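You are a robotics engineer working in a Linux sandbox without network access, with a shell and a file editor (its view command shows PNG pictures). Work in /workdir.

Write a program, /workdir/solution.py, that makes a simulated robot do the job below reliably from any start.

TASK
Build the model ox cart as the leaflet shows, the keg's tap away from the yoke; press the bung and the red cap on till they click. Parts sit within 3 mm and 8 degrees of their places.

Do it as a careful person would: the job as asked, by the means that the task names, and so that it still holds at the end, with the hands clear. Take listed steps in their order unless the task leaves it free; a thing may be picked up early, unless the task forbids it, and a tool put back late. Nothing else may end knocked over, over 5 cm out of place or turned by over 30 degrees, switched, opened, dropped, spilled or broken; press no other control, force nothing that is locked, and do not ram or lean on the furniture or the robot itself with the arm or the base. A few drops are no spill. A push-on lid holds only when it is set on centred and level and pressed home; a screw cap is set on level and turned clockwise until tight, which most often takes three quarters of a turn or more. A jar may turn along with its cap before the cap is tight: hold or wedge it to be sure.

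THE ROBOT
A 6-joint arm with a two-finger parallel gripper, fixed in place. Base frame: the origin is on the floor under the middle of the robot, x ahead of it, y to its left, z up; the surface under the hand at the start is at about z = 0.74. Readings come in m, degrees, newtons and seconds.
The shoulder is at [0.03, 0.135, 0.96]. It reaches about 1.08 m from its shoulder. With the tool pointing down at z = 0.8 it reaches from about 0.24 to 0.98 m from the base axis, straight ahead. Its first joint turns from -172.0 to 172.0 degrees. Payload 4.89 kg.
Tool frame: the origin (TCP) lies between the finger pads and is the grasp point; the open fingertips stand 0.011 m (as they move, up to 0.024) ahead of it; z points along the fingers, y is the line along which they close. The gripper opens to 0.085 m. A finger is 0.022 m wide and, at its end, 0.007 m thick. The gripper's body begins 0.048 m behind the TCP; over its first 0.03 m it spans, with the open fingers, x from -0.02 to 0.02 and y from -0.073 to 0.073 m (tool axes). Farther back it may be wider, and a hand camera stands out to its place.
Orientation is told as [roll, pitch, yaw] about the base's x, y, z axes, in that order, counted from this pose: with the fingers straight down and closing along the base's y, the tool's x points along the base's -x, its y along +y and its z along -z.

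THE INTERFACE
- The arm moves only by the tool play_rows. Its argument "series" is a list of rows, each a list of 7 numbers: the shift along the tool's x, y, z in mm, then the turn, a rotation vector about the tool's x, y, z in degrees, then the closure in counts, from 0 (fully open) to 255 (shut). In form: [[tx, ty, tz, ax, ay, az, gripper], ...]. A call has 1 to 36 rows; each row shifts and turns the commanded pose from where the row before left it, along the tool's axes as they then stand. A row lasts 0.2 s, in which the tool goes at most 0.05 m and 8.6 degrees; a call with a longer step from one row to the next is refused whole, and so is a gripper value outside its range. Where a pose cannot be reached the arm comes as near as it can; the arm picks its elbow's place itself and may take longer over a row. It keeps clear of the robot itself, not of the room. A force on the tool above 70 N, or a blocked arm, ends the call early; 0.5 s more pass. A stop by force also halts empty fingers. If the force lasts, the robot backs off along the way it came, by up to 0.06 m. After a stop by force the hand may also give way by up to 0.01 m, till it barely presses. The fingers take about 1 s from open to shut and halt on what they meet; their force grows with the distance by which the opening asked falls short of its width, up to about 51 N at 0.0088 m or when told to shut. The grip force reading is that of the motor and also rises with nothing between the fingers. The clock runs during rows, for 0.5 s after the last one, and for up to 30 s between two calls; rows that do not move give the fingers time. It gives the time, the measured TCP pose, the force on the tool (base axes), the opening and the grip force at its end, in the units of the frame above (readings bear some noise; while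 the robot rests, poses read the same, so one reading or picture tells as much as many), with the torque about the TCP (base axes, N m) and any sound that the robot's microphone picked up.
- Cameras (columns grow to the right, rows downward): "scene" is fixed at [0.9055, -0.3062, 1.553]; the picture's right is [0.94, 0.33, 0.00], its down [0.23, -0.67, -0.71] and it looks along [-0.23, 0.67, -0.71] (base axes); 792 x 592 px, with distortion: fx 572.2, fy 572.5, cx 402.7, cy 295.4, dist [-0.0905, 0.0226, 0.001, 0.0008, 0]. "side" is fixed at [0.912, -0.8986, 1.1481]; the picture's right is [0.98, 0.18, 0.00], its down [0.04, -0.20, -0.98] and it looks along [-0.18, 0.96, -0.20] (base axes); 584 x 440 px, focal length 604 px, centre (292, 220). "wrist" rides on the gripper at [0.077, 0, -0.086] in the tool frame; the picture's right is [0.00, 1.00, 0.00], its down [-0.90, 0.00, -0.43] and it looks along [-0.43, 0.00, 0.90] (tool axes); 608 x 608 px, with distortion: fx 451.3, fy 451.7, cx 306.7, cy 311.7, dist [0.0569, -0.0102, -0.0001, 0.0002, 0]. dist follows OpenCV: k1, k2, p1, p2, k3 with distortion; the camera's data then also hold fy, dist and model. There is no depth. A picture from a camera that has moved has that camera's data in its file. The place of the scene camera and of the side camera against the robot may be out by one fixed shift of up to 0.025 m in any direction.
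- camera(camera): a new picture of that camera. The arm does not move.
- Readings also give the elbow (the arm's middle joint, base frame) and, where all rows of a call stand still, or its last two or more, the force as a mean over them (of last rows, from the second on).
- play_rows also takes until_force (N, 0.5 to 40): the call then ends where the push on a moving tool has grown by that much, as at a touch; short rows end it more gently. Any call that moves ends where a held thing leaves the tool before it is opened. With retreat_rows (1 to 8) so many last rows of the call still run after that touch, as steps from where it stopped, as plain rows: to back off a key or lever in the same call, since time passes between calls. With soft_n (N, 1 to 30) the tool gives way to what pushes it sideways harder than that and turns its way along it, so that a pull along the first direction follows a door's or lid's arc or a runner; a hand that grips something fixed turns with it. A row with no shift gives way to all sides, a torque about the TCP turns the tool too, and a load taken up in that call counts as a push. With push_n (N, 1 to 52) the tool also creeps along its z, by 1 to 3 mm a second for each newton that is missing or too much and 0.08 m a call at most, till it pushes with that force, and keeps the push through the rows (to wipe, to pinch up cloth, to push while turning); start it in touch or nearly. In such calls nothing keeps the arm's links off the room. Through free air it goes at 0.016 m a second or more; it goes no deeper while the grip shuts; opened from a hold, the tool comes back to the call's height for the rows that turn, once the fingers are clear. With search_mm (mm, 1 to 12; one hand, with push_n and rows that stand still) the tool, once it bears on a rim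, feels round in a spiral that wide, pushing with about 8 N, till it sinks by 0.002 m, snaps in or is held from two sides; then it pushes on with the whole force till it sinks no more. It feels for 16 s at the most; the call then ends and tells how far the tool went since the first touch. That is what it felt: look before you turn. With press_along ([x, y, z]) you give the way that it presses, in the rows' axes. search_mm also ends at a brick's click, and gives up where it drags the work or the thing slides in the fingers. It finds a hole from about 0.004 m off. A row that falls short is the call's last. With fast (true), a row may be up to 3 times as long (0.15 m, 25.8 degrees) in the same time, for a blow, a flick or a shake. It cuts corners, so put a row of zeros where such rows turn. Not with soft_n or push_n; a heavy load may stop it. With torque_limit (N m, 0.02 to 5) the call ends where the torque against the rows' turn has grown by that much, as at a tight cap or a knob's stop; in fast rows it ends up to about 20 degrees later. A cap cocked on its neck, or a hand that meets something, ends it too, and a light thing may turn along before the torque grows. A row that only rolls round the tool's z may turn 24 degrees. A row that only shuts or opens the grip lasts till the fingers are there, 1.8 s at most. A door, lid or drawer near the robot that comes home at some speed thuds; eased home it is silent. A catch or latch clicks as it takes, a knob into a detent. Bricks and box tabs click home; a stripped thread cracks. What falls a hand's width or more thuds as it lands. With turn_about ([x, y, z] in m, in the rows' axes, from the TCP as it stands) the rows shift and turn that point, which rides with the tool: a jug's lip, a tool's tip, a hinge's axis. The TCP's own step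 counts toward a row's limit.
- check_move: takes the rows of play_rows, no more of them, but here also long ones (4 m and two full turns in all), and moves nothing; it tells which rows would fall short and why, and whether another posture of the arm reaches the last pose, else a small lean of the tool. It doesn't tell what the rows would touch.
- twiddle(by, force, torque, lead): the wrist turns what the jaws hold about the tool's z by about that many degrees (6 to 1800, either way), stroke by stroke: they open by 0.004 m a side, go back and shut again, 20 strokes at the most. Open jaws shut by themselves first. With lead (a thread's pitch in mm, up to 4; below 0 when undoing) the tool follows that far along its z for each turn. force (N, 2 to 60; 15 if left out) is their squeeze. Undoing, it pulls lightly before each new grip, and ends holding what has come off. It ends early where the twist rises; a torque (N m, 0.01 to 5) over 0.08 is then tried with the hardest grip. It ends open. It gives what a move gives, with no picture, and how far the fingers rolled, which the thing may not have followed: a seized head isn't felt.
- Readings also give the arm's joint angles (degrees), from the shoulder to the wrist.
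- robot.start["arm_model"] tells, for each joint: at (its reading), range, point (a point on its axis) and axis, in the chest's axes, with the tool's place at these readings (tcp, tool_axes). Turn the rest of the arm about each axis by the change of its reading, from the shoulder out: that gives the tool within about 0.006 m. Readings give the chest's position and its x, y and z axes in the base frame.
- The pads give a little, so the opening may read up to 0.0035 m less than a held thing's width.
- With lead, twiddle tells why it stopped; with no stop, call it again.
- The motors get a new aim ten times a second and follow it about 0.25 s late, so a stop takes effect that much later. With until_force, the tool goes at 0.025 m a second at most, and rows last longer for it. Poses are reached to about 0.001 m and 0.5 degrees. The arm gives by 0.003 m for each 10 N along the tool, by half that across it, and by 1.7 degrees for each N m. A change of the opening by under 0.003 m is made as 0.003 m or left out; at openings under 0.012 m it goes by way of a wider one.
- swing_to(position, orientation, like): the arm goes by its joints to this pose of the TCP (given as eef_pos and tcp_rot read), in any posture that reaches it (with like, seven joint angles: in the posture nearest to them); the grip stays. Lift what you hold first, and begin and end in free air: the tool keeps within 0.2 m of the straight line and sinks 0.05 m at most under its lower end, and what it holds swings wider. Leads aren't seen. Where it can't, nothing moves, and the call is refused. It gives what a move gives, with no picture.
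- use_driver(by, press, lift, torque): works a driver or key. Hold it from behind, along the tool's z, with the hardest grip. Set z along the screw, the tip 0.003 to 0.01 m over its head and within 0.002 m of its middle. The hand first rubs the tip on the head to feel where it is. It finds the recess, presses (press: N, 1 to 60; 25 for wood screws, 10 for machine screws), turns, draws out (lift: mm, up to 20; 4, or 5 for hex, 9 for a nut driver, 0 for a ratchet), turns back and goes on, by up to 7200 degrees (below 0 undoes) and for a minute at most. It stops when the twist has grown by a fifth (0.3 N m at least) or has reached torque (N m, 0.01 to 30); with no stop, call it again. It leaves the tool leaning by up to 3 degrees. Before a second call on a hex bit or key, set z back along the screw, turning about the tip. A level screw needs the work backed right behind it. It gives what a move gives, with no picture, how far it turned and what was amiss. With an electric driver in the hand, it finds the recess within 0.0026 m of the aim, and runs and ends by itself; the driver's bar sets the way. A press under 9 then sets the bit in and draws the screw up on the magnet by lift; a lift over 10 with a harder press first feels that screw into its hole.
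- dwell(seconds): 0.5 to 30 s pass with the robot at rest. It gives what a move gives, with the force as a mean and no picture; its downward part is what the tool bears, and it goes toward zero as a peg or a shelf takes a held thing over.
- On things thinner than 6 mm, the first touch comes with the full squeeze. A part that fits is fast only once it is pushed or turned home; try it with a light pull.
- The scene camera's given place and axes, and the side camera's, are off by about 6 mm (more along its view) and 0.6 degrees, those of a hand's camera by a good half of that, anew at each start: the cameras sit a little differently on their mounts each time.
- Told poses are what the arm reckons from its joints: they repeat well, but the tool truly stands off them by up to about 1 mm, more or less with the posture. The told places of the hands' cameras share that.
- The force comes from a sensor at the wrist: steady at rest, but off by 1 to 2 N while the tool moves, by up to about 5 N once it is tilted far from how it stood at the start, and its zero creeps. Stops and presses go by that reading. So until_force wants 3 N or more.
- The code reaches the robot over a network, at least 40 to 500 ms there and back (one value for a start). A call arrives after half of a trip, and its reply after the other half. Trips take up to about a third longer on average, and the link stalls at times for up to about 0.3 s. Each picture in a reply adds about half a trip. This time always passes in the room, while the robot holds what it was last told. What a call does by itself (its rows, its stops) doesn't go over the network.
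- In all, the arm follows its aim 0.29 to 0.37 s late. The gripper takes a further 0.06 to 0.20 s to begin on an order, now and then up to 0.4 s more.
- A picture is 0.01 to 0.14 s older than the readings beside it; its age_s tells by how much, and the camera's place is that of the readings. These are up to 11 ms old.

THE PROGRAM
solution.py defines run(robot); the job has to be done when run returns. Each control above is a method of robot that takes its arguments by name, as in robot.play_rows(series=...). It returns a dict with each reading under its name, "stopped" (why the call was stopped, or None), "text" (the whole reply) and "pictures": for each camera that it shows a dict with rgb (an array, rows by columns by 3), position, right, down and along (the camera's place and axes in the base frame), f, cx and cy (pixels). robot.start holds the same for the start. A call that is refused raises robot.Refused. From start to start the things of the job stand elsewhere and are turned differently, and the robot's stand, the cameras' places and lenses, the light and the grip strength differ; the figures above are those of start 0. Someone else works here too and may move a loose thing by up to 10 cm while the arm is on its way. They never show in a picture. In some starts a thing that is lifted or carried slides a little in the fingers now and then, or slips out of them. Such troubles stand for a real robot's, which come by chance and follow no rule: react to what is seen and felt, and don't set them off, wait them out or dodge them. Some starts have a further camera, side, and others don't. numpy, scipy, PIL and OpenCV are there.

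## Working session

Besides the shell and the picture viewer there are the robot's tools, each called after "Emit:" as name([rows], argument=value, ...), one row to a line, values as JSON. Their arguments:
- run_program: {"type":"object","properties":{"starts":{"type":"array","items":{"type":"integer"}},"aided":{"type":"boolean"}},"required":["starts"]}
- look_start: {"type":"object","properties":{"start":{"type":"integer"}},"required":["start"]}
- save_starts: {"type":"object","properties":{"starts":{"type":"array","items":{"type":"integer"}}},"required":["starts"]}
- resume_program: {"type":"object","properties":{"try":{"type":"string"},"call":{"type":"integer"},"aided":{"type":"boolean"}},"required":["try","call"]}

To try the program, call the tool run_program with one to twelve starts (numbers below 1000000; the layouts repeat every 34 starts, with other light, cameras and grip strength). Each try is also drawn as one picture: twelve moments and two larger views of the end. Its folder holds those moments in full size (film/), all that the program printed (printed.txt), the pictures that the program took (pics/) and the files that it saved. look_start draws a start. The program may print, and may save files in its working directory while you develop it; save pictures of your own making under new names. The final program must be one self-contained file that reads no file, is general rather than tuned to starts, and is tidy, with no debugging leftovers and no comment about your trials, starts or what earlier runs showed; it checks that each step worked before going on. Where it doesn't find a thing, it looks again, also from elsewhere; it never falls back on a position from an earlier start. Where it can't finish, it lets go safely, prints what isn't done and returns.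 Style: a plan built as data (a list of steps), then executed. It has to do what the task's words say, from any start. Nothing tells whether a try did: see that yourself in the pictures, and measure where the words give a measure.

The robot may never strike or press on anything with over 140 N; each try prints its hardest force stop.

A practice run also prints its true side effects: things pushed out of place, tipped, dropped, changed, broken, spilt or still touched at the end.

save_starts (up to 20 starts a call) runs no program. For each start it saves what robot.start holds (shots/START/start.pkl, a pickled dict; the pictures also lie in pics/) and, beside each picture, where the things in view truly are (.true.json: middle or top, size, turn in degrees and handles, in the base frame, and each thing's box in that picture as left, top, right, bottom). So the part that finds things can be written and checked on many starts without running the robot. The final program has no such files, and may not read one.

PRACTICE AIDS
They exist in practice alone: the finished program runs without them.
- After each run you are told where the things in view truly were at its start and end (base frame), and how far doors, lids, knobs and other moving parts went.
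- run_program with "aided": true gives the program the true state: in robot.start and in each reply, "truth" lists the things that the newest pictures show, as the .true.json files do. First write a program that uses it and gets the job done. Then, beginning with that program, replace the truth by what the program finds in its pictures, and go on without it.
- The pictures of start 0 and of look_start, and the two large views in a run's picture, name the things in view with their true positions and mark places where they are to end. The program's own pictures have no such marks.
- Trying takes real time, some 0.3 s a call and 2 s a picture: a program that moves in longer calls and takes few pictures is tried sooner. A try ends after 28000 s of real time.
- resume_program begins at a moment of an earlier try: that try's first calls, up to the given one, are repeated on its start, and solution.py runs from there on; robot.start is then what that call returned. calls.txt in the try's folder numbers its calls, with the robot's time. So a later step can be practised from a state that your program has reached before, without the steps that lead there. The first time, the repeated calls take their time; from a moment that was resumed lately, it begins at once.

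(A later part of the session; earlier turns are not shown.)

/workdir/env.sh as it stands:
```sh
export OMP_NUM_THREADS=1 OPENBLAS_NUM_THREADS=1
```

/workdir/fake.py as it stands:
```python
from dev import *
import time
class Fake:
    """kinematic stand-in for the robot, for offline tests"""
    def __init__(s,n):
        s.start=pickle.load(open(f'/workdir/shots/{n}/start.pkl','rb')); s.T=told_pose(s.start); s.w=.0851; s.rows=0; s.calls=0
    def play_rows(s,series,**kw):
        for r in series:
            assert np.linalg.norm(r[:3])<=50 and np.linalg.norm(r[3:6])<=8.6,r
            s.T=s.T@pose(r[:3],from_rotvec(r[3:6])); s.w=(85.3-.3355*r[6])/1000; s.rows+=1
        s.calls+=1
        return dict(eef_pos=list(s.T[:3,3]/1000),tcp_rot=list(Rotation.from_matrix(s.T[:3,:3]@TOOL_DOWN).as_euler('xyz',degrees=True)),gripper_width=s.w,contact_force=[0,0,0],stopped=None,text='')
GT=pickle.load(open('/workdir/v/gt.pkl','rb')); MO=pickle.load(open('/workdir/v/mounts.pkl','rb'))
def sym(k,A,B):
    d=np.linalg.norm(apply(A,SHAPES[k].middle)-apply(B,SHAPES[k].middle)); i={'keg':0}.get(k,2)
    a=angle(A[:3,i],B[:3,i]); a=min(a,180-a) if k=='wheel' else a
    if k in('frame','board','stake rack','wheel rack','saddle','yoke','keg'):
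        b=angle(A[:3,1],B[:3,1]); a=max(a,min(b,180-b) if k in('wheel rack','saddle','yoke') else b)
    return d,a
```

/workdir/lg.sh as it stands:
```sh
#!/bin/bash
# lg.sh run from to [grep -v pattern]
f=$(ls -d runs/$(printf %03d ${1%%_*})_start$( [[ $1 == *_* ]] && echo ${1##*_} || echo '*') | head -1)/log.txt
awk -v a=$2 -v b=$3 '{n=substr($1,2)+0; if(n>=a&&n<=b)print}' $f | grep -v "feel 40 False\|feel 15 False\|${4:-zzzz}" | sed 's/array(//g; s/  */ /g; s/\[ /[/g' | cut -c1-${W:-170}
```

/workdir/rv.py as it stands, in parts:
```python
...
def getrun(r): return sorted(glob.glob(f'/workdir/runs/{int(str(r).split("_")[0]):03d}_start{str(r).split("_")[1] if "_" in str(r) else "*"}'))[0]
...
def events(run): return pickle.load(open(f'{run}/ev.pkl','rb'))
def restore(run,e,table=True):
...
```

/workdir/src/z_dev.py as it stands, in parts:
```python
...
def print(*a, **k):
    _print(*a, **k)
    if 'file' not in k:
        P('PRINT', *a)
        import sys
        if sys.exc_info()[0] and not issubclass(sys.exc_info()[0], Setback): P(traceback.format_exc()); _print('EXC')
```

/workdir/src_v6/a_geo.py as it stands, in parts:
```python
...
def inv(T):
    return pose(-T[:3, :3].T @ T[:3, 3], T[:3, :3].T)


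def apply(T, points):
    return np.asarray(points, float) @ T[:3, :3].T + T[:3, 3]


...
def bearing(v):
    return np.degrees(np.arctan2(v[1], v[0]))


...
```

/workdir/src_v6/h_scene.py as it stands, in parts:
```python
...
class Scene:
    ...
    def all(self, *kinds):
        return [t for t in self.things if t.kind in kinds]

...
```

Emit:
run_program(starts=[32,33,29,9,3,5,24,35,62,64], aided=true)

```text
start 32: the program ran to its end; ended at 1074 s after 452 calls; force stops 0; side effects: ox wheel0 on the floor; picture: runs/023_start32/film.png
truly, at the start (base frame, m): cart frame middle [0.623, 0.546, 0.803], turned 43.0 degrees; cart wheel middle [0.344, 0.402, 0.805], turned -38.0 degrees; linchpin middle [0.513, 0.362, 0.746], turned -120.0 degrees; cart wheel middle [0.391, 0.462, 0.805], turned -38.0 degrees; linchpin middle [0.55, 0.749, 0.746], turned -8.0 degrees; stake middle [0.378, 0.756, 0.799], turned -51.0 degrees; stake middle [0.409, 0.718, 0.799], turned -51.0 degrees; stake middle [0.441, 0.679, 0.799], turned -51.0 degrees; stake middle [0.339, 0.725, 0.799], turned -51.0 degrees; stake middle [0.371, 0.686, 0.799], turned -51.0 degrees; stake middle [0.402, 0.647, 0.799], turned -51.0 degrees; keg saddle middle [0.459, 0.301, 0.756], turned -55.0 degrees; keg saddle middle [0.987, 0.247, 0.756], turned -168.0 degrees; little keg middle [0.753, 0.478, 0.768], turned -154.0 degrees; yoke middle [0.902, 0.131, 0.788], turned -45.0 degrees; bung middle [0.731, 0.108, 0.749], turned 114.0 degrees
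truly, at the end (base frame, m): cart frame middle [0.623, 0.546, 0.803], turned 43.0 degrees; cart wheel middle [0.297, 0.307, 0.015], turned -101.0 degrees; linchpin middle [0.513, 0.362, 0.746], turned -120.0 degrees; cart wheel middle [0.636, 0.466, 0.817], turned 43.0 degrees; linchpin middle [0.55, 0.749, 0.746], turned -8.0 degrees; stake middle [0.41, 0.718, 0.799], turned -51.0 degrees; stake middle [0.441, 0.679, 0.799], turned -51.0 degrees; stake middle [0.371, 0.686, 0.799], turned -51.0 degrees; stake middle [0.402, 0.647, 0.799], turned -51.0 degrees; keg saddle middle [0.459, 0.301, 0.756], turned -55.0 degrees; keg saddle middle [0.987, 0.247, 0.756], turned -168.0 degrees; little keg middle [0.625, 0.275, 0.768], turned 90.0 degrees; yoke middle [0.902, 0.131, 0.788], turned -45.0 degrees; bung middle [0.731, 0.108, 0.749], turned 114.0 degrees; yoke cap middle [0.685, 0.148, 0.75], turned 123.0 degrees; parts board middle [0.834, 0.198, 0.772], turned -45.0 degrees
fit wheel: the arm was stopped on its way
fit wheel: the arm was stopped on its way
fit wheel: the arm was stopped on its way
fit wheel: the arm was stopped on its way
fit wheel: the arm was stopped on its way
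fit wheel: the arm was stopped on its way
fit wheel: the arm was stopped on its way
fit wheel: the arm was stopped on its way
fit wheel: the arm was stopped on its way
fit wheel: a wheel is not to be seen
Not done: fit wheel, fit pin, fit pin, fit saddle, fit saddle, fit keg, fit bung, press bung, check cart, fit stake, fit stake, fit stake, fit stake, fit stake, fit stake, fit yoke, fit cap, press cap, check cart

start 33: the program ran to its end; ended at 1081 s after 426 calls; force stops 0; side effects: none; picture: runs/023_start33/film.png
truly, at the start (base frame, m): cart frame middle [0.566, 0.463, 0.803], turned -41.0 degrees; cart wheel middle [0.313, 0.592, 0.805], turned -26.0 degrees; linchpin middle [0.632, 0.644, 0.746], turned 43.0 degrees; cart wheel middle [0.346, 0.661, 0.805], turned -26.0 degrees; linchpin middle [0.435, 0.922, 0.746], turned -93.0 degrees; stake middle [0.378, 0.838, 0.799], turned -45.0 degrees; stake middle [0.414, 0.803, 0.799], turned -45.0 degrees; stake middle [0.449, 0.767, 0.799], turned -45.0 degrees; stake middle [0.343, 0.803, 0.799], turned -45.0 degrees; stake middle [0.378, 0.767, 0.799], turned -45.0 degrees; stake middle [0.414, 0.732, 0.799], turned -45.0 degrees; keg saddle middle [1.011, 0.189, 0.756], turned 86.0 degrees; keg saddle middle [0.659, 0.221, 0.756], turned -120.0 degrees; little keg middle [0.823, 0.363, 0.787], turned -39.0 degrees; yoke middle [0.906, 0.232, 0.788], turned -39.0 degrees; bung middle [0.7, 0.225, 0.749], turned -46.0 degrees
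truly, at the end (base frame, m): cart frame middle [0.566, 0.463, 0.803], turned -41.0 degrees; cart wheel middle [0.488, 0.44, 0.817], turned -41.0 degrees; linchpin middle [0.592, 0.561, 0.825], turned 4.0 degrees; cart wheel middle [0.576, 0.543, 0.817], turned -41.0 degrees; linchpin middle [0.473, 0.422, 0.825], turned -131.0 degrees; stake middle [0.457, 0.503, 0.875], turned 94.0 degrees; stake middle [0.554, 0.419, 0.875], turned -25.0 degrees; stake middle [0.559, 0.523, 0.875], turned 50.0 degrees; stake middle [0.506, 0.461, 0.875], turned 50.0 degrees; stake middle [0.51, 0.564, 0.875], turned -25.0 degrees; stake middle [0.607, 0.481, 0.875], turned -25.0 degrees; keg saddle middle [0.511, 0.511, 0.849], turned 140.0 degrees; keg saddle middle [0.553, 0.474, 0.849], turned 140.0 degrees; little keg middle [0.523, 0.5, 0.88], turned -41.0 degrees; yoke middle [0.669, 0.375, 0.84], turned -41.0 degrees; bung middle [0.532, 0.492, 0.913], turned -41.0 degrees
fit pin: the fingers did not get hold of the pin
The ox cart is built.

start 29: the program ran to its end; ended at 1084 s after 413 calls; force stops 0; side effects: none; picture: runs/023_start29/film.png
truly, at the start (base frame, m): cart frame middle [0.562, 0.379, 0.803], turned -45.0 degrees; cart wheel middle [0.282, 0.466, 0.805], turned -36.0 degrees; linchpin middle [0.245, 0.408, 0.746], turned 79.0 degrees; cart wheel middle [0.326, 0.528, 0.805], turned -36.0 degrees; linchpin middle [0.413, 0.307, 0.746], turned 152.0 degrees; stake middle [0.464, 0.783, 0.799], turned -71.0 degrees; stake middle [0.48, 0.735, 0.799], turned -71.0 degrees; stake middle [0.496, 0.688, 0.799], turned -71.0 degrees; stake middle [0.417, 0.767, 0.799], turned -71.0 degrees; stake middle [0.433, 0.719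, 0.799], turned -71.0 degrees; stake middle [0.449, 0.672, 0.799], turned -71.0 degrees; keg saddle middle [0.676, 0.521, 0.756], turned 78.0 degrees; keg saddle middle [0.541, 0.122, 0.756], turned -110.0 degrees; little keg middle [0.75, 0.067, 0.784], turned -134.0 degrees; yoke middle [0.866, 0.096, 0.788], turned -45.0 degrees; bung middle [0.739, 0.294, 0.749], turned -177.0 degrees
truly, at the end (base frame, m): cart frame middle [0.562, 0.379, 0.803], turned -45.0 degrees; cart wheel middle [0.483, 0.363, 0.817], turned 135.0 degrees; linchpin middle [0.466, 0.346, 0.825], turned -172.0 degrees; cart wheel middle [0.578, 0.458, 0.817], turned 135.0 degrees; linchpin middle [0.595, 0.475, 0.825], turned -45.0 degrees; stake middle [0.456, 0.426, 0.875], turned -30.0 degrees; stake middle [0.546, 0.337, 0.875], turned -46.0 degrees; stake middle [0.604, 0.394, 0.875], turned -30.0 degrees; stake middle [0.502, 0.381, 0.875], turned 45.0 degrees; stake middle [0.514, 0.484, 0.875], turned -15.0 degrees; stake middle [0.559, 0.44, 0.875], turned 45.0 degrees; keg saddle middle [0.55, 0.39, 0.849], turned 135.0 degrees; keg saddle middle [0.51, 0.431, 0.849], turned -45.0 degrees; little keg middle [0.521, 0.42, 0.88], turned -46.0 degrees; yoke middle [0.658, 0.283, 0.84], turned -45.0 degrees; bung middle [0.529, 0.411, 0.913], turned -77.0 degrees
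The ox cart is built.

start 9: the program ran to its end; ended at 1208 s after 461 calls; force stops 0; side effects: none; picture: runs/023_start9/film.png
truly, at the start (base frame, m): cart frame middle [0.487, 0.462, 0.803], turned -47.0 degrees; cart wheel middle [0.174, 0.586, 0.805], turned -67.0 degrees; cart wheel middle [0.244, 0.616, 0.805], turned -67.0 degrees; linchpin middle [0.365, 0.806, 0.746], turned -4.0 degrees; stake middle [0.289, 0.798, 0.799], turned -50.0 degrees; stake middle [0.322, 0.76, 0.799], turned -50.0 degrees; stake middle [0.354, 0.722, 0.799], turned -50.0 degrees; stake middle [0.251, 0.766, 0.799], turned -50.0 degrees; stake middle [0.284, 0.728, 0.799], turned -50.0 degrees; stake middle [0.316, 0.69, 0.799], turned -50.0 degrees; keg saddle middle [0.555, 0.156, 0.756], turned -104.0 degrees; keg saddle middle [0.513, 0.237, 0.756], turned 44.0 degrees; little keg middle [0.824, 0.415, 0.768], turned 136.0 degrees; yoke middle [0.795, 0.166, 0.788], turned -45.0 degrees; bung middle [0.83, 0.318, 0.749], turned 81.0 degrees; yoke cap middle [0.61, 0.305, 0.75], turned -173.0 degrees
truly, at the end (base frame, m): cart frame middle [0.489, 0.463, 0.803], turned -47.0 degrees; cart wheel middle [0.409, 0.45, 0.817], turned 133.0 degrees; linchpin middle [0.391, 0.434, 0.825], turned 164.0 degrees; cart wheel middle [0.507, 0.542, 0.817], turned 133.0 degrees; linchpin middle [0.524, 0.559, 0.825], turned 3.0 degrees; stake middle [0.472, 0.421, 0.875], turned -32.0 degrees; stake middle [0.531, 0.477, 0.875], turned -32.0 degrees; stake middle [0.488, 0.524, 0.875], turned 43.0 degrees; stake middle [0.428, 0.468, 0.875], turned 44.0 degrees; stake middle [0.384, 0.514, 0.875], turned 0.0 degrees; stake middle [0.445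, 0.571, 0.875], turned -17.0 degrees; keg saddle middle [0.478, 0.476, 0.849], turned -47.0 degrees; keg saddle middle [0.439, 0.517, 0.849], turned -47.0 degrees; little keg middle [0.452, 0.505, 0.88], turned -47.0 degrees; yoke middle [0.581, 0.365, 0.84], turned -47.0 degrees; bung middle [0.46, 0.496, 0.913], turned -152.0 degrees
The ox cart is built.

start 3: the program ran to its end; ended at 1241 s after 459 calls; force stops 1, the hardest at 70 N; side effects: none; picture: runs/023_start3/film.png
truly, at the start (base frame, m): cart frame middle [0.485, 0.555, 0.803], turned -134.0 degrees; cart wheel middle [0.221, 0.608, 0.805], turned -38.0 degrees; linchpin middle [0.109, 0.723, 0.746], turned -27.0 degrees; cart wheel middle [0.268, 0.668, 0.805], turned -38.0 degrees; linchpin middle [0.35, 0.937, 0.746], turned 83.0 degrees; stake middle [0.294, 0.878, 0.799], turned -44.0 degrees; stake middle [0.33, 0.844, 0.799], turned -44.0 degrees; stake middle [0.366, 0.809, 0.799], turned -44.0 degrees; stake middle [0.26, 0.842, 0.799], turned -44.0 degrees; stake middle [0.296, 0.808, 0.799], turned -44.0 degrees; stake middle [0.332, 0.773, 0.799], turned -44.0 degrees; keg saddle middle [0.553, 0.262, 0.756], turned 173.0 degrees; keg saddle middle [0.819, 0.148, 0.756], turned -67.0 degrees; little keg middle [0.705, 0.206, 0.768], turned 158.0 degrees; yoke middle [0.831, 0.272, 0.788], turned -45.0 degrees; bung middle [0.793, 0.479, 0.749], turned -18.0 degrees
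truly, at the end (base frame, m): cart frame middle [0.485, 0.555, 0.803], turned -134.0 degrees; cart wheel middle [0.565, 0.54, 0.817], turned 46.0 degrees; linchpin middle [0.583, 0.524, 0.825], turned -134.0 degrees; cart wheel middle [0.468, 0.635, 0.817], turned 46.0 degrees; linchpin middle [0.451, 0.651, 0.825], turned 17.0 degrees; stake middle [0.502, 0.513, 0.875], turned 61.0 degrees; stake middle [0.546, 0.559, 0.875], turned -44.0 degrees; stake middle [0.532, 0.662, 0.875], turned -89.0 degrees; stake middle [0.443, 0.57, 0.875], turned -89.0 degrees; stake middle [0.487, 0.616, 0.875], turned -44.0 degrees; stake middle [0.59, 0.605, 0.875], turned -119.0 degrees; keg saddle middle [0.536, 0.608, 0.849], turned 46.0 degrees; keg saddle middle [0.497, 0.568, 0.849], turned -134.0 degrees; little keg middle [0.525, 0.596, 0.88], turned -134.0 degrees; yoke middle [0.391, 0.459, 0.84], turned -134.0 degrees; bung middle [0.517, 0.587, 0.913], turned -25.0 degrees
check cart: the keg is out of place
The ox cart is built.

start 5: the program ran to its end; ended at 1143 s after 442 calls; force stops 0; side effects: none; picture: runs/023_start5/film.png
truly, at the start (base frame, m): cart frame middle [0.576, 0.429, 0.803], turned -43.0 degrees; cart wheel middle [0.236, 0.522, 0.805], turned -44.0 degrees; linchpin middle [0.205, 0.794, 0.746], turned 34.0 degrees; cart wheel middle [0.289, 0.577, 0.805], turned -44.0 degrees; linchpin middle [0.154, 0.537, 0.746], turned -146.0 degrees; stake middle [0.311, 0.743, 0.799], turned -33.0 degrees; stake middle [0.353, 0.716, 0.799], turned -33.0 degrees; stake middle [0.395, 0.689, 0.799], turned -33.0 degrees; stake middle [0.284, 0.701, 0.799], turned -33.0 degrees; stake middle [0.326, 0.674, 0.799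], turned -33.0 degrees; stake middle [0.368, 0.647, 0.799], turned -33.0 degrees; keg saddle middle [0.96, 0.185, 0.756], turned 10.0 degrees; keg saddle middle [0.701, 0.192, 0.763], turned -45.0 degrees; little keg middle [0.909, 0.3, 0.769], turned 119.0 degrees; yoke middle [0.831, 0.131, 0.788], turned -45.0 degrees; bung middle [0.669, 0.12, 0.749], turned 120.0 degrees
truly, at the end (base frame, m): cart frame middle [0.576, 0.429, 0.803], turned -43.0 degrees; cart wheel middle [0.497, 0.411, 0.817], turned -43.0 degrees; linchpin middle [0.481, 0.392, 0.825], turned 167.0 degrees; cart wheel middle [0.589, 0.509, 0.817], turned -43.0 degrees; linchpin middle [0.605, 0.527, 0.825], turned -9.0 degrees; stake middle [0.468, 0.474, 0.875], turned -28.0 degrees; stake middle [0.562, 0.387, 0.875], turned -28.0 degrees; stake middle [0.571, 0.491, 0.875], turned 47.0 degrees; stake middle [0.515, 0.43, 0.875], turned 47.0 degrees; stake middle [0.524, 0.533, 0.875], turned -13.0 degrees; stake middle [0.618, 0.446, 0.875], turned -28.0 degrees; keg saddle middle [0.522, 0.48, 0.849], turned -43.0 degrees; keg saddle middle [0.564, 0.441, 0.849], turned -43.0 degrees; little keg middle [0.535, 0.469, 0.88], turned -43.0 degrees; yoke middle [0.675, 0.338, 0.84], turned -43.0 degrees; bung middle [0.544, 0.462, 0.914], turned -132.0 degrees
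The ox cart is built.

start 24: the program ran to its end; ended at 1642 s after 659 calls; force stops 0; side effects: none; picture: runs/023_start24/film.png
truly, at the start (base frame, m): cart frame middle [0.668, 0.431, 0.803], turned -50.0 degrees; cart wheel middle [0.344, 0.486, 0.805], turned -44.0 degrees; linchpin middle [0.472, 0.601, 0.746], turned -63.0 degrees; cart wheel middle [0.397, 0.541, 0.805], turned -44.0 degrees; linchpin middle [0.301, 0.696, 0.746], turned 106.0 degrees; stake middle [0.484, 0.833, 0.799], turned -63.0 degrees; stake middle [0.507, 0.788, 0.799], turned -63.0 degrees; stake middle [0.53, 0.744, 0.799], turned -63.0 degrees; stake middle [0.44, 0.81, 0.799], turned -63.0 degrees; stake middle [0.462, 0.765, 0.799], turned -63.0 degrees; stake middle [0.485, 0.721, 0.799], turned -63.0 degrees; keg saddle middle [0.742, 0.197, 0.756], turned 158.0 degrees; keg saddle middle [0.742, 0.117, 0.756], turned 38.0 degrees; little keg middle [0.936, 0.319, 0.788], turned 117.0 degrees; yoke middle [1.006, 0.158, 0.788], turned -49.0 degrees; bung middle [0.806, 0.508, 0.749], turned -56.0 degrees
truly, at the end (base frame, m): cart frame middle [0.668, 0.431, 0.803], turned -50.0 degrees; cart wheel middle [0.587, 0.422, 0.817], turned 130.0 degrees; linchpin middle [0.708, 0.525, 0.825], turned -50.0 degrees; cart wheel middle [0.69, 0.509, 0.817], turned 130.0 degrees; linchpin middle [0.569, 0.406, 0.825], turned 134.0 degrees; stake middle [0.566, 0.488, 0.875], turned -50.0 degrees; stake middle [0.629, 0.541, 0.875], turned -95.0 degrees; stake middle [0.711, 0.444, 0.875], turned -9.0 degrees; stake middle [0.608, 0.439, 0.875], turned 42.0 degrees; stake middle [0.649, 0.391, 0.875], turned -51.0 degrees; stake middle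 [0.669, 0.492, 0.875], turned 39.0 degrees; keg saddle middle [0.657, 0.445, 0.849], turned -50.0 degrees; keg saddle middle [0.621, 0.487, 0.849], turned 130.0 degrees; little keg middle [0.631, 0.476, 0.88], turned -50.0 degrees; yoke middle [0.755, 0.328, 0.84], turned -50.0 degrees; bung middle [0.639, 0.467, 0.913], turned -173.0 degrees
fit yoke: the arm was stopped on its way
fit cap: the cap did not come along
fit cap: the cap is not where it was
fit cap: the cap does not go in
fit cap: the cap does not go in
fit cap: the cap does not go in
The ox cart is built.

start 35: the program ran to its end; ended at 881 s after 378 calls; force stops 0; side effects: none; picture: runs/023_start35/film.png
truly, at the start (base frame, m): cart frame middle [0.504, 0.378, 0.803], turned 44.0 degrees; cart wheel middle [0.262, 0.492, 0.805], turned -63.0 degrees; linchpin middle [0.184, 0.772, 0.746], turned -164.0 degrees; cart wheel middle [0.33, 0.526, 0.805], turned -63.0 degrees; linchpin middle [0.184, 0.685, 0.746], turned 114.0 degrees; stake middle [0.376, 0.716, 0.799], turned -14.0 degrees; stake middle [0.424, 0.703, 0.799], turned -14.0 degrees; stake middle [0.473, 0.691, 0.799], turned -14.0 degrees; stake middle [0.364, 0.667, 0.799], turned -14.0 degrees; stake middle [0.412, 0.655, 0.799], turned -14.0 degrees; stake middle [0.461, 0.643, 0.799], turned -14.0 degrees; keg saddle middle [0.611, 0.549, 0.756], turned 76.0 degrees; keg saddle middle [0.535, 0.178, 0.756], turned -150.0 degrees; little keg middle [0.762, 0.27, 0.787], turned -45.0 degrees; yoke middle [0.831, 0.131, 0.788], turned -45.0 degrees; bung middle [0.807, 0.037, 0.749], turned 115.0 degrees
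truly, at the end (base frame, m): cart frame middle [0.504, 0.378, 0.803], turned 44.0 degrees; cart wheel middle [0.424, 0.396, 0.817], turned 45.0 degrees; linchpin middle [0.408, 0.412, 0.825], turned 4.0 degrees; cart wheel middle [0.519, 0.299, 0.817], turned -135.0 degrees; linchpin middle [0.536, 0.281, 0.825], turned -136.0 degrees; stake middle [0.398, 0.332, 0.875], turned 59.0 degrees; stake middle [0.455, 0.273, 0.875], turned 59.0 degrees; stake middle [0.501, 0.318, 0.875], turned 135.0 degrees; stake middle [0.442, 0.376, 0.875], turned 134.0 degrees; stake middle [0.489, 0.42, 0.875], turned 60.0 degrees; stake middle [0.546, 0.362, 0.875], turned 74.0 degrees; keg saddle middle [0.452, 0.327, 0.849], turned -136.0 degrees; keg saddle middle [0.492, 0.366, 0.849], turned 44.0 degrees; little keg middle [0.464, 0.337, 0.88], turned 44.0 degrees; yoke middle [0.601, 0.473, 0.84], turned 44.0 degrees; bung middle [0.472, 0.346, 0.913], turned 135.0 degrees
The ox cart is built.

start 62: the program ran to its end; ended at 930 s after 393 calls; force stops 0; side effects: none; picture: runs/023_start62/film.png
truly, at the start (base frame, m): cart frame middle [0.488, 0.373, 0.803], turned -48.0 degrees; cart wheel middle [0.191, 0.508, 0.805], turned -74.0 degrees; linchpin middle [0.256, 0.379, 0.746], turned -160.0 degrees; cart wheel middle [0.264, 0.529, 0.805], turned -74.0 degrees; linchpin middle [0.392, 0.213, 0.746], turned 106.0 degrees; stake middle [0.412, 0.781, 0.799], turned -52.0 degrees; stake middle [0.443, 0.741, 0.799], turned -52.0 degrees; stake middle [0.474, 0.702, 0.799], turned -52.0 degrees; stake middle [0.373, 0.75, 0.799], turned -52.0 degrees; stake middle [0.403, 0.711, 0.799], turned -52.0 degrees; stake middle [0.434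, 0.671, 0.799], turned -52.0 degrees; keg saddle middle [0.819, 0.001, 0.756], turned 179.0 degrees; keg saddle middle [0.62, 0.117, 0.756], turned 59.0 degrees; little keg middle [0.656, 0.187, 0.786], turned -55.0 degrees; yoke middle [0.795, 0.096, 0.788], turned -45.0 degrees; bung middle [0.82, 0.232, 0.749], turned 174.0 degrees
truly, at the end (base frame, m): cart frame middle [0.488, 0.373, 0.803], turned -48.0 degrees; cart wheel middle [0.408, 0.362, 0.817], turned 132.0 degrees; linchpin middle [0.526, 0.469, 0.825], turned -15.0 degrees; cart wheel middle [0.508, 0.451, 0.817], turned -48.0 degrees; linchpin middle [0.39, 0.346, 0.825], turned 108.0 degrees; stake middle [0.427, 0.379, 0.875], turned 68.0 degrees; stake middle [0.47, 0.332, 0.875], turned -48.0 degrees; stake middle [0.446, 0.481, 0.875], turned -18.0 degrees; stake middle [0.384, 0.427, 0.875], turned -33.0 degrees; stake middle [0.488, 0.434, 0.875], turned 42.0 degrees; stake middle [0.531, 0.386, 0.875], turned -68.0 degrees; keg saddle middle [0.44, 0.428, 0.849], turned 132.0 degrees; keg saddle middle [0.477, 0.386, 0.849], turned 132.0 degrees; little keg middle [0.451, 0.415, 0.88], turned -48.0 degrees; yoke middle [0.579, 0.273, 0.84], turned -48.0 degrees; bung middle [0.459, 0.407, 0.913], turned -152.0 degrees
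The ox cart is built.

start 64: the program ran to its end; ended at 1270 s after 483 calls; force stops 0; side effects: none; picture: runs/023_start64/film.png
truly, at the start (base frame, m): cart frame middle [0.504, 0.402, 0.803], turned 152.0 degrees; cart wheel middle [0.22, 0.543, 0.805], turned -59.0 degrees; linchpin middle [0.615, 0.589, 0.746], turned -45.0 degrees; cart wheel middle [0.285, 0.582, 0.805], turned -59.0 degrees; linchpin middle [0.658, 0.63, 0.746], turned -165.0 degrees; stake middle [0.325, 0.785, 0.799], turned -49.0 degrees; stake middle [0.358, 0.748, 0.799], turned -49.0 degrees; stake middle [0.392, 0.71, 0.799], turned -49.0 degrees; stake middle [0.288, 0.752, 0.799], turned -49.0 degrees; stake middle [0.321, 0.715, 0.799], turned -49.0 degrees; stake middle [0.354, 0.677, 0.799], turned -49.0 degrees; keg saddle middle [0.898, 0.106, 0.756], turned 9.0 degrees; keg saddle middle [0.883, 0.275, 0.756], turned -141.0 degrees; little keg middle [0.762, 0.27, 0.787], turned -45.0 degrees; yoke middle [0.831, 0.131, 0.788], turned -45.0 degrees; bung middle [0.92, 0.196, 0.749], turned -48.0 degrees
truly, at the end (base frame, m): cart frame middle [0.504, 0.402, 0.803], turned 152.0 degrees; cart wheel middle [0.512, 0.322, 0.817], turned 152.0 degrees; linchpin middle [0.587, 0.461, 0.825], turned 17.0 degrees; cart wheel middle [0.576, 0.441, 0.817], turned 152.0 degrees; linchpin middle [0.501, 0.301, 0.825], turned -34.0 degrees; stake middle [0.468, 0.375, 0.875], turned 152.0 degrees; stake middle [0.58, 0.315, 0.875], turned 151.0 degrees; stake middle [0.563, 0.417, 0.875], turned -118.0 degrees; stake middle [0.524, 0.345, 0.875], turned -118.0 degrees; stake middle [0.506, 0.447, 0.875], turned 167.0 degrees; stake middle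 [0.62, 0.388, 0.875], turned 167.0 degrees; keg saddle middle [0.52, 0.395, 0.849], turned 152.0 degrees; keg saddle middle [0.569, 0.368, 0.849], turned 152.0 degrees; little keg middle [0.556, 0.376, 0.88], turned 152.0 degrees; yoke middle [0.385, 0.465, 0.84], turned 152.0 degrees; bung middle [0.545, 0.382, 0.913], turned -103.0 degrees
fit pin: the pin is not where it was
press bung: the bung did not click
The ox cart is built.
```

```bash
cd /workdir && . ./env.sh; python score.py 23; W=230 ./lg.sh 23_32 30 140 | cut -c1-230 | head -70
```

```text
023_start24 wheel2:1.3/90 linchpin2:1.1/5 stake6:1.3/0 saddle2:1.0/0 keg1:1.6/0 yoke1:0.8/0 bung1:1.6/0
023_start29 wheel2:1.2/90 linchpin2:0.9/3 stake6:1.2/0 saddle2:1.0/0 keg1:1.1/0 yoke1:0.7/0 bung1:1.1/0
023_start3 wheel2:1.5/90 linchpin2:0.9/5 stake6:0.9/0 saddle2:0.8/0 keg1:0.4/0 yoke1:1.4/0 bung1:0.8/1
023_start32 wheel2:878.7/90 linchpin2:185.8/90 stake6:294.9/0 saddle2:482.6/0 keg1:261.4/90 yoke1:541.1/0 bung1:461.1/90
023_start33 wheel2:1.8/90 linchpin2:1.2/5 stake6:1.2/0 saddle2:0.6/0 keg1:0.2/0 yoke1:0.6/0 bung1:0.3/0
023_start35 wheel2:2.1/90 linchpin2:0.5/3 stake6:1.3/0 saddle2:0.2/0 keg1:1.4/0 yoke1:0.6/0 bung1:0.6/0
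023_start5 wheel2:1.1/90 linchpin2:0.7/4 stake6:1.4/0 saddle2:1.4/0 keg1:1.4/0 yoke1:1.4/0 bung1:2.7/7
023_start62 wheel2:1.1/90 linchpin2:1.2/5 stake6:0.9/0 saddle2:1.1/0 keg1:1.1/0 yoke1:1.0/0 bung1:1.2/0
023_start64 wheel2:1.6/90 linchpin2:1.2/5 stake6:1.2/0 saddle2:1.4/0 keg1:1.9/0 yoke1:0.9/0 bung1:1.7/0
023_start9 wheel2:1.1/90 linchpin2:1.2/5 stake6:1.0/0 saddle2:0.9/0 keg1:2.0/0 yoke1:1.1/0 bung1:1.8/1
[31 p15 116s] reckon [2.01 -0.59 -0.47 -0.11 0.05 0.01]
[34 p16 125s] reckon [-1.34 -0.57 0.26 -0.08 -0.03 -0.01]
[36 p17 132s] reckon [0.55 1.75 -0.05 -0.02 0.06 -0.03]
[36 p17 183s] spot keg 17 0.89 [742. 473. 766.]
[36 p17 217s] spot saddle 17 0.83 [987. 247. 750.]
[36 p17 250s] spot saddle 17 0.75 [458. 300. 750.]
[36 p17 274s] spot pin 17 0.93 [549. 748. 745.]
[36 p17 292s] spot pin 17 0.89 [511. 362. 745.]
[36 p17 312s] spot bung 17 0.88 [729. 112. 748.]
[36 p17 327s] spot cap 17 0.86 [685. 147. 740.]
[36 p17 328s] survey [76.27 -0.25 -81.33] [0.8 0.37 0.02] [('frame', [622.0, 546.0]), ('board', [834.0, 198.0]), ('stake rack', [411.0, 674.0]), ('wheel rack', [367.0, 431.0]), ('leaflet', [1041.0, 424.0]), ('leaflet', [760.0, 839
[42 p20 368s] spot keg 3 0.86 [-0.05 0.23 0.35 0.36 0.02 0.06]
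[42 p20 374s] plan wheel keg {'aside': True} True [753. 478. 767.]
[42 p20 374s] take keg [752.79 478.34 766.72] cost 0.4 tilt 0 0 ((0, 0, 0), [0., 0., 1.]), 57) open 68 68
[45 p21 388s] refit keg True 0.9 [0.03 0.25 -0.03 -0.35 -0.13 0.01]
[48 p21 394s] feel 8 False before [-0.27 -0.16 0.07] after [-0.47 -0.06 -0.7 -0.06 0.1 -0.1 ] [0.1 -0.2 0.2]
[50 p21 401s] held 56.8 [0.2 0.1 -1.2] [-0.53 -0. -0.1 -0. -0.02 0. ]
[53 p22 416s] sight 0.95 4 [0.34 -0.12 -0.37 -0.03 -0.14 -0.11]
[55 p22 423s] feel 7 True before [-0.24 0.17 -0.65] after [-0.05 0.55 1.48 -0. 0.07 0.32] [0.8 0.5 0.5]
[64 p25 445s] spot keg 3 0.86 [0. -0.09 -0.87 -0.12 -0.25 -0.04]
[64 p25 445s] take wheel [390.35 461.27 804.53] cost 0.3 tilt 0 0 ((0, 44, 0), [0., 0., 1.]), 12) open 23 23
[67 p26 458s] refit wheel True 0.89 [-0.14 0.2 -0.39 -0.37 -0.2 -0.08]
[70 p26 464s] feel 8 False before [0.02 0.12 0.08] after [0.04 -0.11 -0.39 -0.08 0.1 -0.01] [-0.1 0.3 0.4]
[72 p26 471s] held 12.0 [0.2 0.1 -1.7] [0.07 -0. -0.29 0. -0.03 0. ]
[75 p27 486s] sight 0.87 4 [-0.13 0.06 0.09 -0. -0.17 -0.02]
[75 p27 486s] refit frame True 0.65 [-0.37 0.28 -0.01 0.01 0.01 0.28]
[77 p27 494s] feel 9 False before [-0.3 0.03 -0.74] after [0.13 -0.57 -0.55 0.06 0.1 0.08] [0.7 -1.1 -0.6]
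[78 p28 495s] sight 0.85 4 [-0.01 0.1 0.02 -0.4 -0.01 -0.09]
[78 p28 495s] refit frame True 0.83 [0.77 0.05 0.03 0.05 -0.01 -0.31]
[79 p28 505s] feel 9 False before [0. 0. 0.] after [0.73 -0.61 -0.01 -0.07 0.07 -0. ] [0.8 -0.3 0.2]
[82 p29 511s] refit frame True 0.89 [-0.51 -0.1 -0.04 0.06 0.06 0.01]
[82 p29 511s] sits wheel True 0.82 [-0.19 -0.5 0.33] [-0.16 0.44 0. ]
[82 p29 511s] take wheel [344.07 400.99 804.57] cost 0.3 tilt 0 0 ((0, 44, 0), [0., 0., 1.]), 12) open 23 23
[85 p30 518s] refit wheel True 0.91 [0.16 -0.01 -0.38 0.21 0.37 -0.05]
[87 p30 523s] feel 8 False before [0.21 -0.21 -0.16] after [0.52 -0.48 -0.43 0.13 0.4 0.18] [-0.1 0.1 -0.2]
[89 p30 530s] held 12.0 [0.1 -0.2 -1.7] [-0.33 0. -0.42 -0. 0.39 -0. ]
[91 p30 540s] PRINT fit wheel: the arm was stopped on its way
[95 p31 552s] sight 0.92 4 [0.1 -0.18 0.16 0.39 0.11 0.07]
[97 p31 557s] feel 7 False before [0.16 0.21 -0.39] after [0.53 0.2 1.55 0.2 0.24 -0.06] [0.1 -1.3 4.5]
[104 p33 569s] spot wheel 2 0.9 [0.01 -0.49 0.72 -101.41 78.21 126.42]
[104 p33 569s] take wheel [344.39 400.88 804.84] cost 0.3 tilt 0 0 ((0, 44, 0), [0., 0., 1.]), 12) open 23 23
[107 p34 575s] refit wheel True 0.89 [0.06 -0.13 -0.16 -0.11 0.21 -0.02]
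[110 p34 581s] feel 8 False before [0. 0.02 -0.35] after [0.02 0.15 -0.21 0.09 -0.26 0.08] [0.6 -0.3 0.2]
[112 p34 587s] held 12.0 [0.6 0.3 -1.5] [-0.11 -0. -0.5 0. -0.05 -0. ]
[114 p34 600s] PRINT fit wheel: the arm was stopped on its way
[118 p35 615s] sight 0.92 4 [0.04 -0.02 0.15 -0.22 0.03 -0.06]
[120 p35 622s] feel 7 False before [-0.16 -0.04 -0.19] after [0.37 0.15 0.93 -0.05 0.04 -0.14] [0.3 -0.6 2.3]
```

View /workdir/runs/023_start32/film.png

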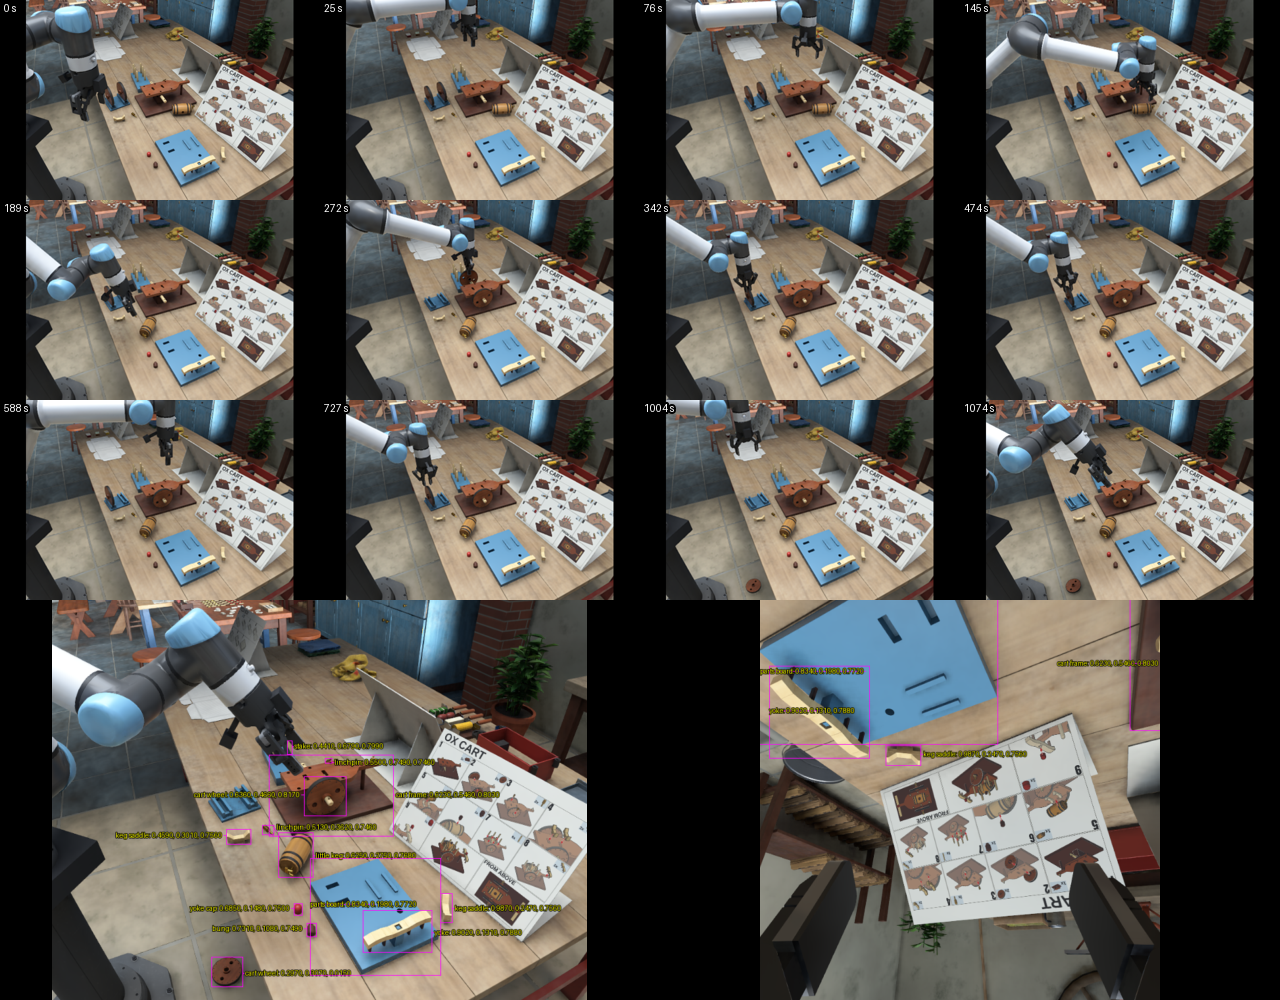

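```bash
cd /workdir && . ./env.sh; ls runs/023_start32 runs/023_start32/film; sed -n 88,94p runs/023_start32/calls.txt | cut -c1-400; grep -n "PRINT\|TEXT" runs/023_start32/log.txt | cut -c1-200; cat rv.py mv.py | head -70
```

```text
runs/023_start32:
calls.txt
ev.pkl
film
film.png
log.txt
mine
pal.pkl
pics
printed.txt
solution.py

runs/023_start32/film:
00_0s.png
01_25s.png
02_76s.png
03_145s.png
04_189s.png
05_272s.png
06_342s.png
07_474s.png
08_588s.png
09_727s.png
10_1004s.png
11_1074s.png
88 260.1 s play_rows
89 262.7 s play_rows
90 267.6 s play_rows
91 270.6 s play_rows
92 272.0 s play_rows
93 276.3 s play_rows
94 279.5 s play_rows
49:[91 p30 540s] PRINT fit wheel: the arm was stopped on its way
59:[114 p34 600s] PRINT fit wheel: the arm was stopped on its way
69:[163 p51 710s] PRINT fit wheel: the arm was stopped on its way
79:[186 p55 784s] PRINT fit wheel: the arm was stopped on its way
89:[209 p59 859s] PRINT fit wheel: the arm was stopped on its way
100:[258 p76 964s] PRINT fit wheel: the arm was stopped on its way
110:[281 p80 1039s] PRINT fit wheel: the arm was stopped on its way
120:[305 p84 1117s] PRINT fit wheel: the arm was stopped on its way
130:[354 p101 1223s] PRINT fit wheel: the arm was stopped on its way
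133:[362 p102 1250s]   TEXT None ['heard: thud'] [0.1, -0.4, -0.1]
140:[450 p144 1407s] PRINT fit wheel: a wheel is not to be seen
142:[452 p144 1411s] PRINT Not done: fit wheel, fit pin, fit pin, fit saddle, fit saddle, fit keg, fit bung, press bung, check cart, fit stake, fit stake, fit stake, fit stake, fit stake, fit stake, f
from fake import *
def getrun(r): return sorted(glob.glob(f'/workdir/runs/{int(str(r).split("_")[0]):03d}_start{str(r).split("_")[1] if "_" in str(r) else "*"}'))[0]
def pic(run,n):
    p=pickle.load(open(f'{run}/mine/{n}.pkl','rb')); p['rgb']=cv2.imdecode(p['rgb'],1); return p
def events(run): return pickle.load(open(f'{run}/ev.pkl','rb'))
def restore(run,e,table=True):
    b=Builder(Fake(0)); sc=b.scene; sc.mount,sc.told=e['mount'],e['told']; sc.arm.opening=e['opening']
    sc.things=[Thing(k,T) for k,T,h in e['things']]
    for t,(k,T,h) in zip(sc.things,e['things']): t.host=sc.things[h] if h is not None else None
    sc.held=sc.things[e['held']] if e['held'] is not None else None; sc.in_hand=e['in_hand']
    b.done={n:sc.things[i] for n,i in e['fitted'].items()}
    if os.path.exists(f'{run}/pal.pkl'): sc.palette=pickle.load(open(f'{run}/pal.pkl','rb')).astype('f4')
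    if table: sc.within_table=lambda p: table_of(run)(p)
    return b,sc
@functools.cache
def table_of(run):
    f=f'{run}/table.npy'; g=np.c_[np.mgrid[-150:1250:2.5,-250:1150:2.5].reshape(2,-1).T+1,np.zeros(560*560)]
    if not os.path.exists(f):
        e=[e for e in events(run) if e['tag']=='survey'][0]; b,sc=restore(run,e,False)
        np.save(f,table_map([sc.view(pic(run,i)) for i in range(1,e['pic']+1)],sc.bodies(),sc.palette)(g).reshape(560,560).astype('f2'))
    w=np.load(f).astype('f4'); return lambda p: w[tuple(np.int32((p[...,:2]-(-150,-250))/2.5).clip(0,559).T)]
def overlay(sc,v,s=1.5,extra=(),box=None):
    im=cv2.resize((v.image[:,:,::-1]//32).astype("u1"),None,fx=s,fy=s,interpolation=cv2.INTER_CUBIC)
    B=sc.bodies()+([(sc.held.shape,v.tool@sc.in_hand)] if sc.held else [])+list(extra)
    for i,(S,T) in enumerate(B+[(pads_shape(round(sc.arm.opening,1)),v.tool)]):
        bl=v.blockers
        if i==len(B): v.blockers=[]
        t=Trace(S,T,v,B[:i]+B[i+1:],count=500).search(2); v.blockers=bl
        for u,o,c in zip(t.uv,t.offset,t.contrast):
            p=(u+.5)*s-.5; cv2.circle(im,(int(p[0]*16),int(p[1]*16)),11,(0,255,0) if abs(o)<1 and c>.05 else (255,0,255),-1,cv2.LINE_AA,4)
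    if box: im=im[int(box[1]*s):int(box[3]*s),int(box[0]*s):int(box[2]*s)]
    return im
if __name__=='__main__':
    run=getrun(sys.argv[1]); E=events(run); ims=[]; s=float(os.environ.get('S',1.2)); box=eval(os.environ.get('BOX','None'))
    for n in map(int,sys.argv[2:]):
        m=min([e['pic'] for e in E if e['pic']>=n] or [E[-1]['pic']]); e=[e for e in E if e['pic']==m][-1]
        b,sc=restore(run,e); v=sc.view(pic(run,n))
        ims.append(overlay(sc,v,s,[(SHAPES[e['kind']],e['T'])] if e['tag']=='spot' and e['T'] is not None else [],box) if not os.environ.get('RAW') else cv2.resize((v.image[:,:,::-1]//32).astype("u1"),None,fx=s,fy=s))
    sheet(ims,'v/a.png',int(os.environ.get('C',2 if len(ims) in (2,4) else 3)),1,sys.argv[2:])
# mv.py run:pic ... -> v/a.png
from rv import *
ims=[]; s=float(os.environ.get('S',0.9)); box=eval(os.environ.get('BOX','None'))
for a in sys.argv[1:]:
    r,n=a.split(':'); raw=n.endswith('r'); n=int(n.rstrip('r')); run=getrun(r); E=events(run)
    m=min([e['pic'] for e in E if e['pic']>=n] or [E[-1]['pic']]); e=[e for e in E if e['pic']==m][-1]
    b,sc=restore(run,e); v=sc.view(pic(run,n))
    if raw:
        im=cv2.resize((v.image[:,:,::-1]//32).astype("u1"),None,fx=s,fy=s,interpolation=cv2.INTER_CUBIC)
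        ims.append(im[int(box[1]*s):int(box[3]*s),int(box[0]*s):int(box[2]*s)] if box else im)
    else: ims.append(overlay(sc,v,s,[(SHAPES[e['kind']],e['T'])] if e['tag']=='spot' and e['T'] is not None else [],box))
sheet(ims,'v/a.png',int(os.environ.get('C',2 if len(ims) in (2,4) else 3)),1,sys.argv[1:])
```

```bash
cd /workdir && . ./env.sh; W=200 ./lg.sh 23_32 354 366; python - <<'E'
from rv import *
a=cv2.imread('runs/023_start32/film/05_272s.png'); print(a.shape)
cv2.imwrite('v/a.png',cv2.resize(a[60:360,200:560],None,fx=2.5,fy=2.5,interpolation=cv2.INTER_CUBIC))
run=getrun('23_32'); e=[e for e in events(run) if e['pic']<=30][-1]; b,sc=restore(run,e)
F=sc.all('frame')[0].T
for t in sc.things: print(t.kind, apply(inv(F),t.middle).round(), round(bearing(t.T[:3,0])-bearing(F[:3,0])))
E
```

```text
[354 p101 1223s] PRINT fit wheel: the arm was stopped on its way
[358 p102 1240s] sight 0.94 4 [-0.34 -0.32 -0.08 0.48 -0.41 0.1 ]
[360 p102 1246s] feel 7 True before [-0.17 -0.23 0.24] after [0.56 0.36 22.14 0.03 0.09 0.16] [0.4 -0.4 1.1]
[362 p102 1250s] TEXT None ['heard: thud'] [0.1, -0.4, -0.1]
(400, 640, 3)
frame [ 0.  0. 63.] 0
board [ -83. -399.   27.] -88
yoke [ -80. -494.   50.] -88
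stake rack [-66. 238.  14.] -94
stake [-85. 325.  59.] -94
stake [-35. 321.  59.] -94
stake [-89. 275.  59.] -94
stake [-39. 271.  59.] -94
stake [-92. 225.  59.] -94
stake [-42. 221.  59.] -94
wheel rack [-264.   91.   14.] 99
wheel [-45. -67.  78.] 0
wheel [-302.   84.   65.] -81
leaflet [ 223. -375.  139.] -80
leaflet [301. 120. 138.] 92
keg [-183. -199.   29.] 47
saddle [  62. -467.   18.] -31
saddle [-288.  -67.   16.] -98
pin [ 85. 198.   6.] -200
pin [-206.  -59.    7.] -129
bung [-220. -394.   10.] -119
cap [-226. -334.   12.] 23
```

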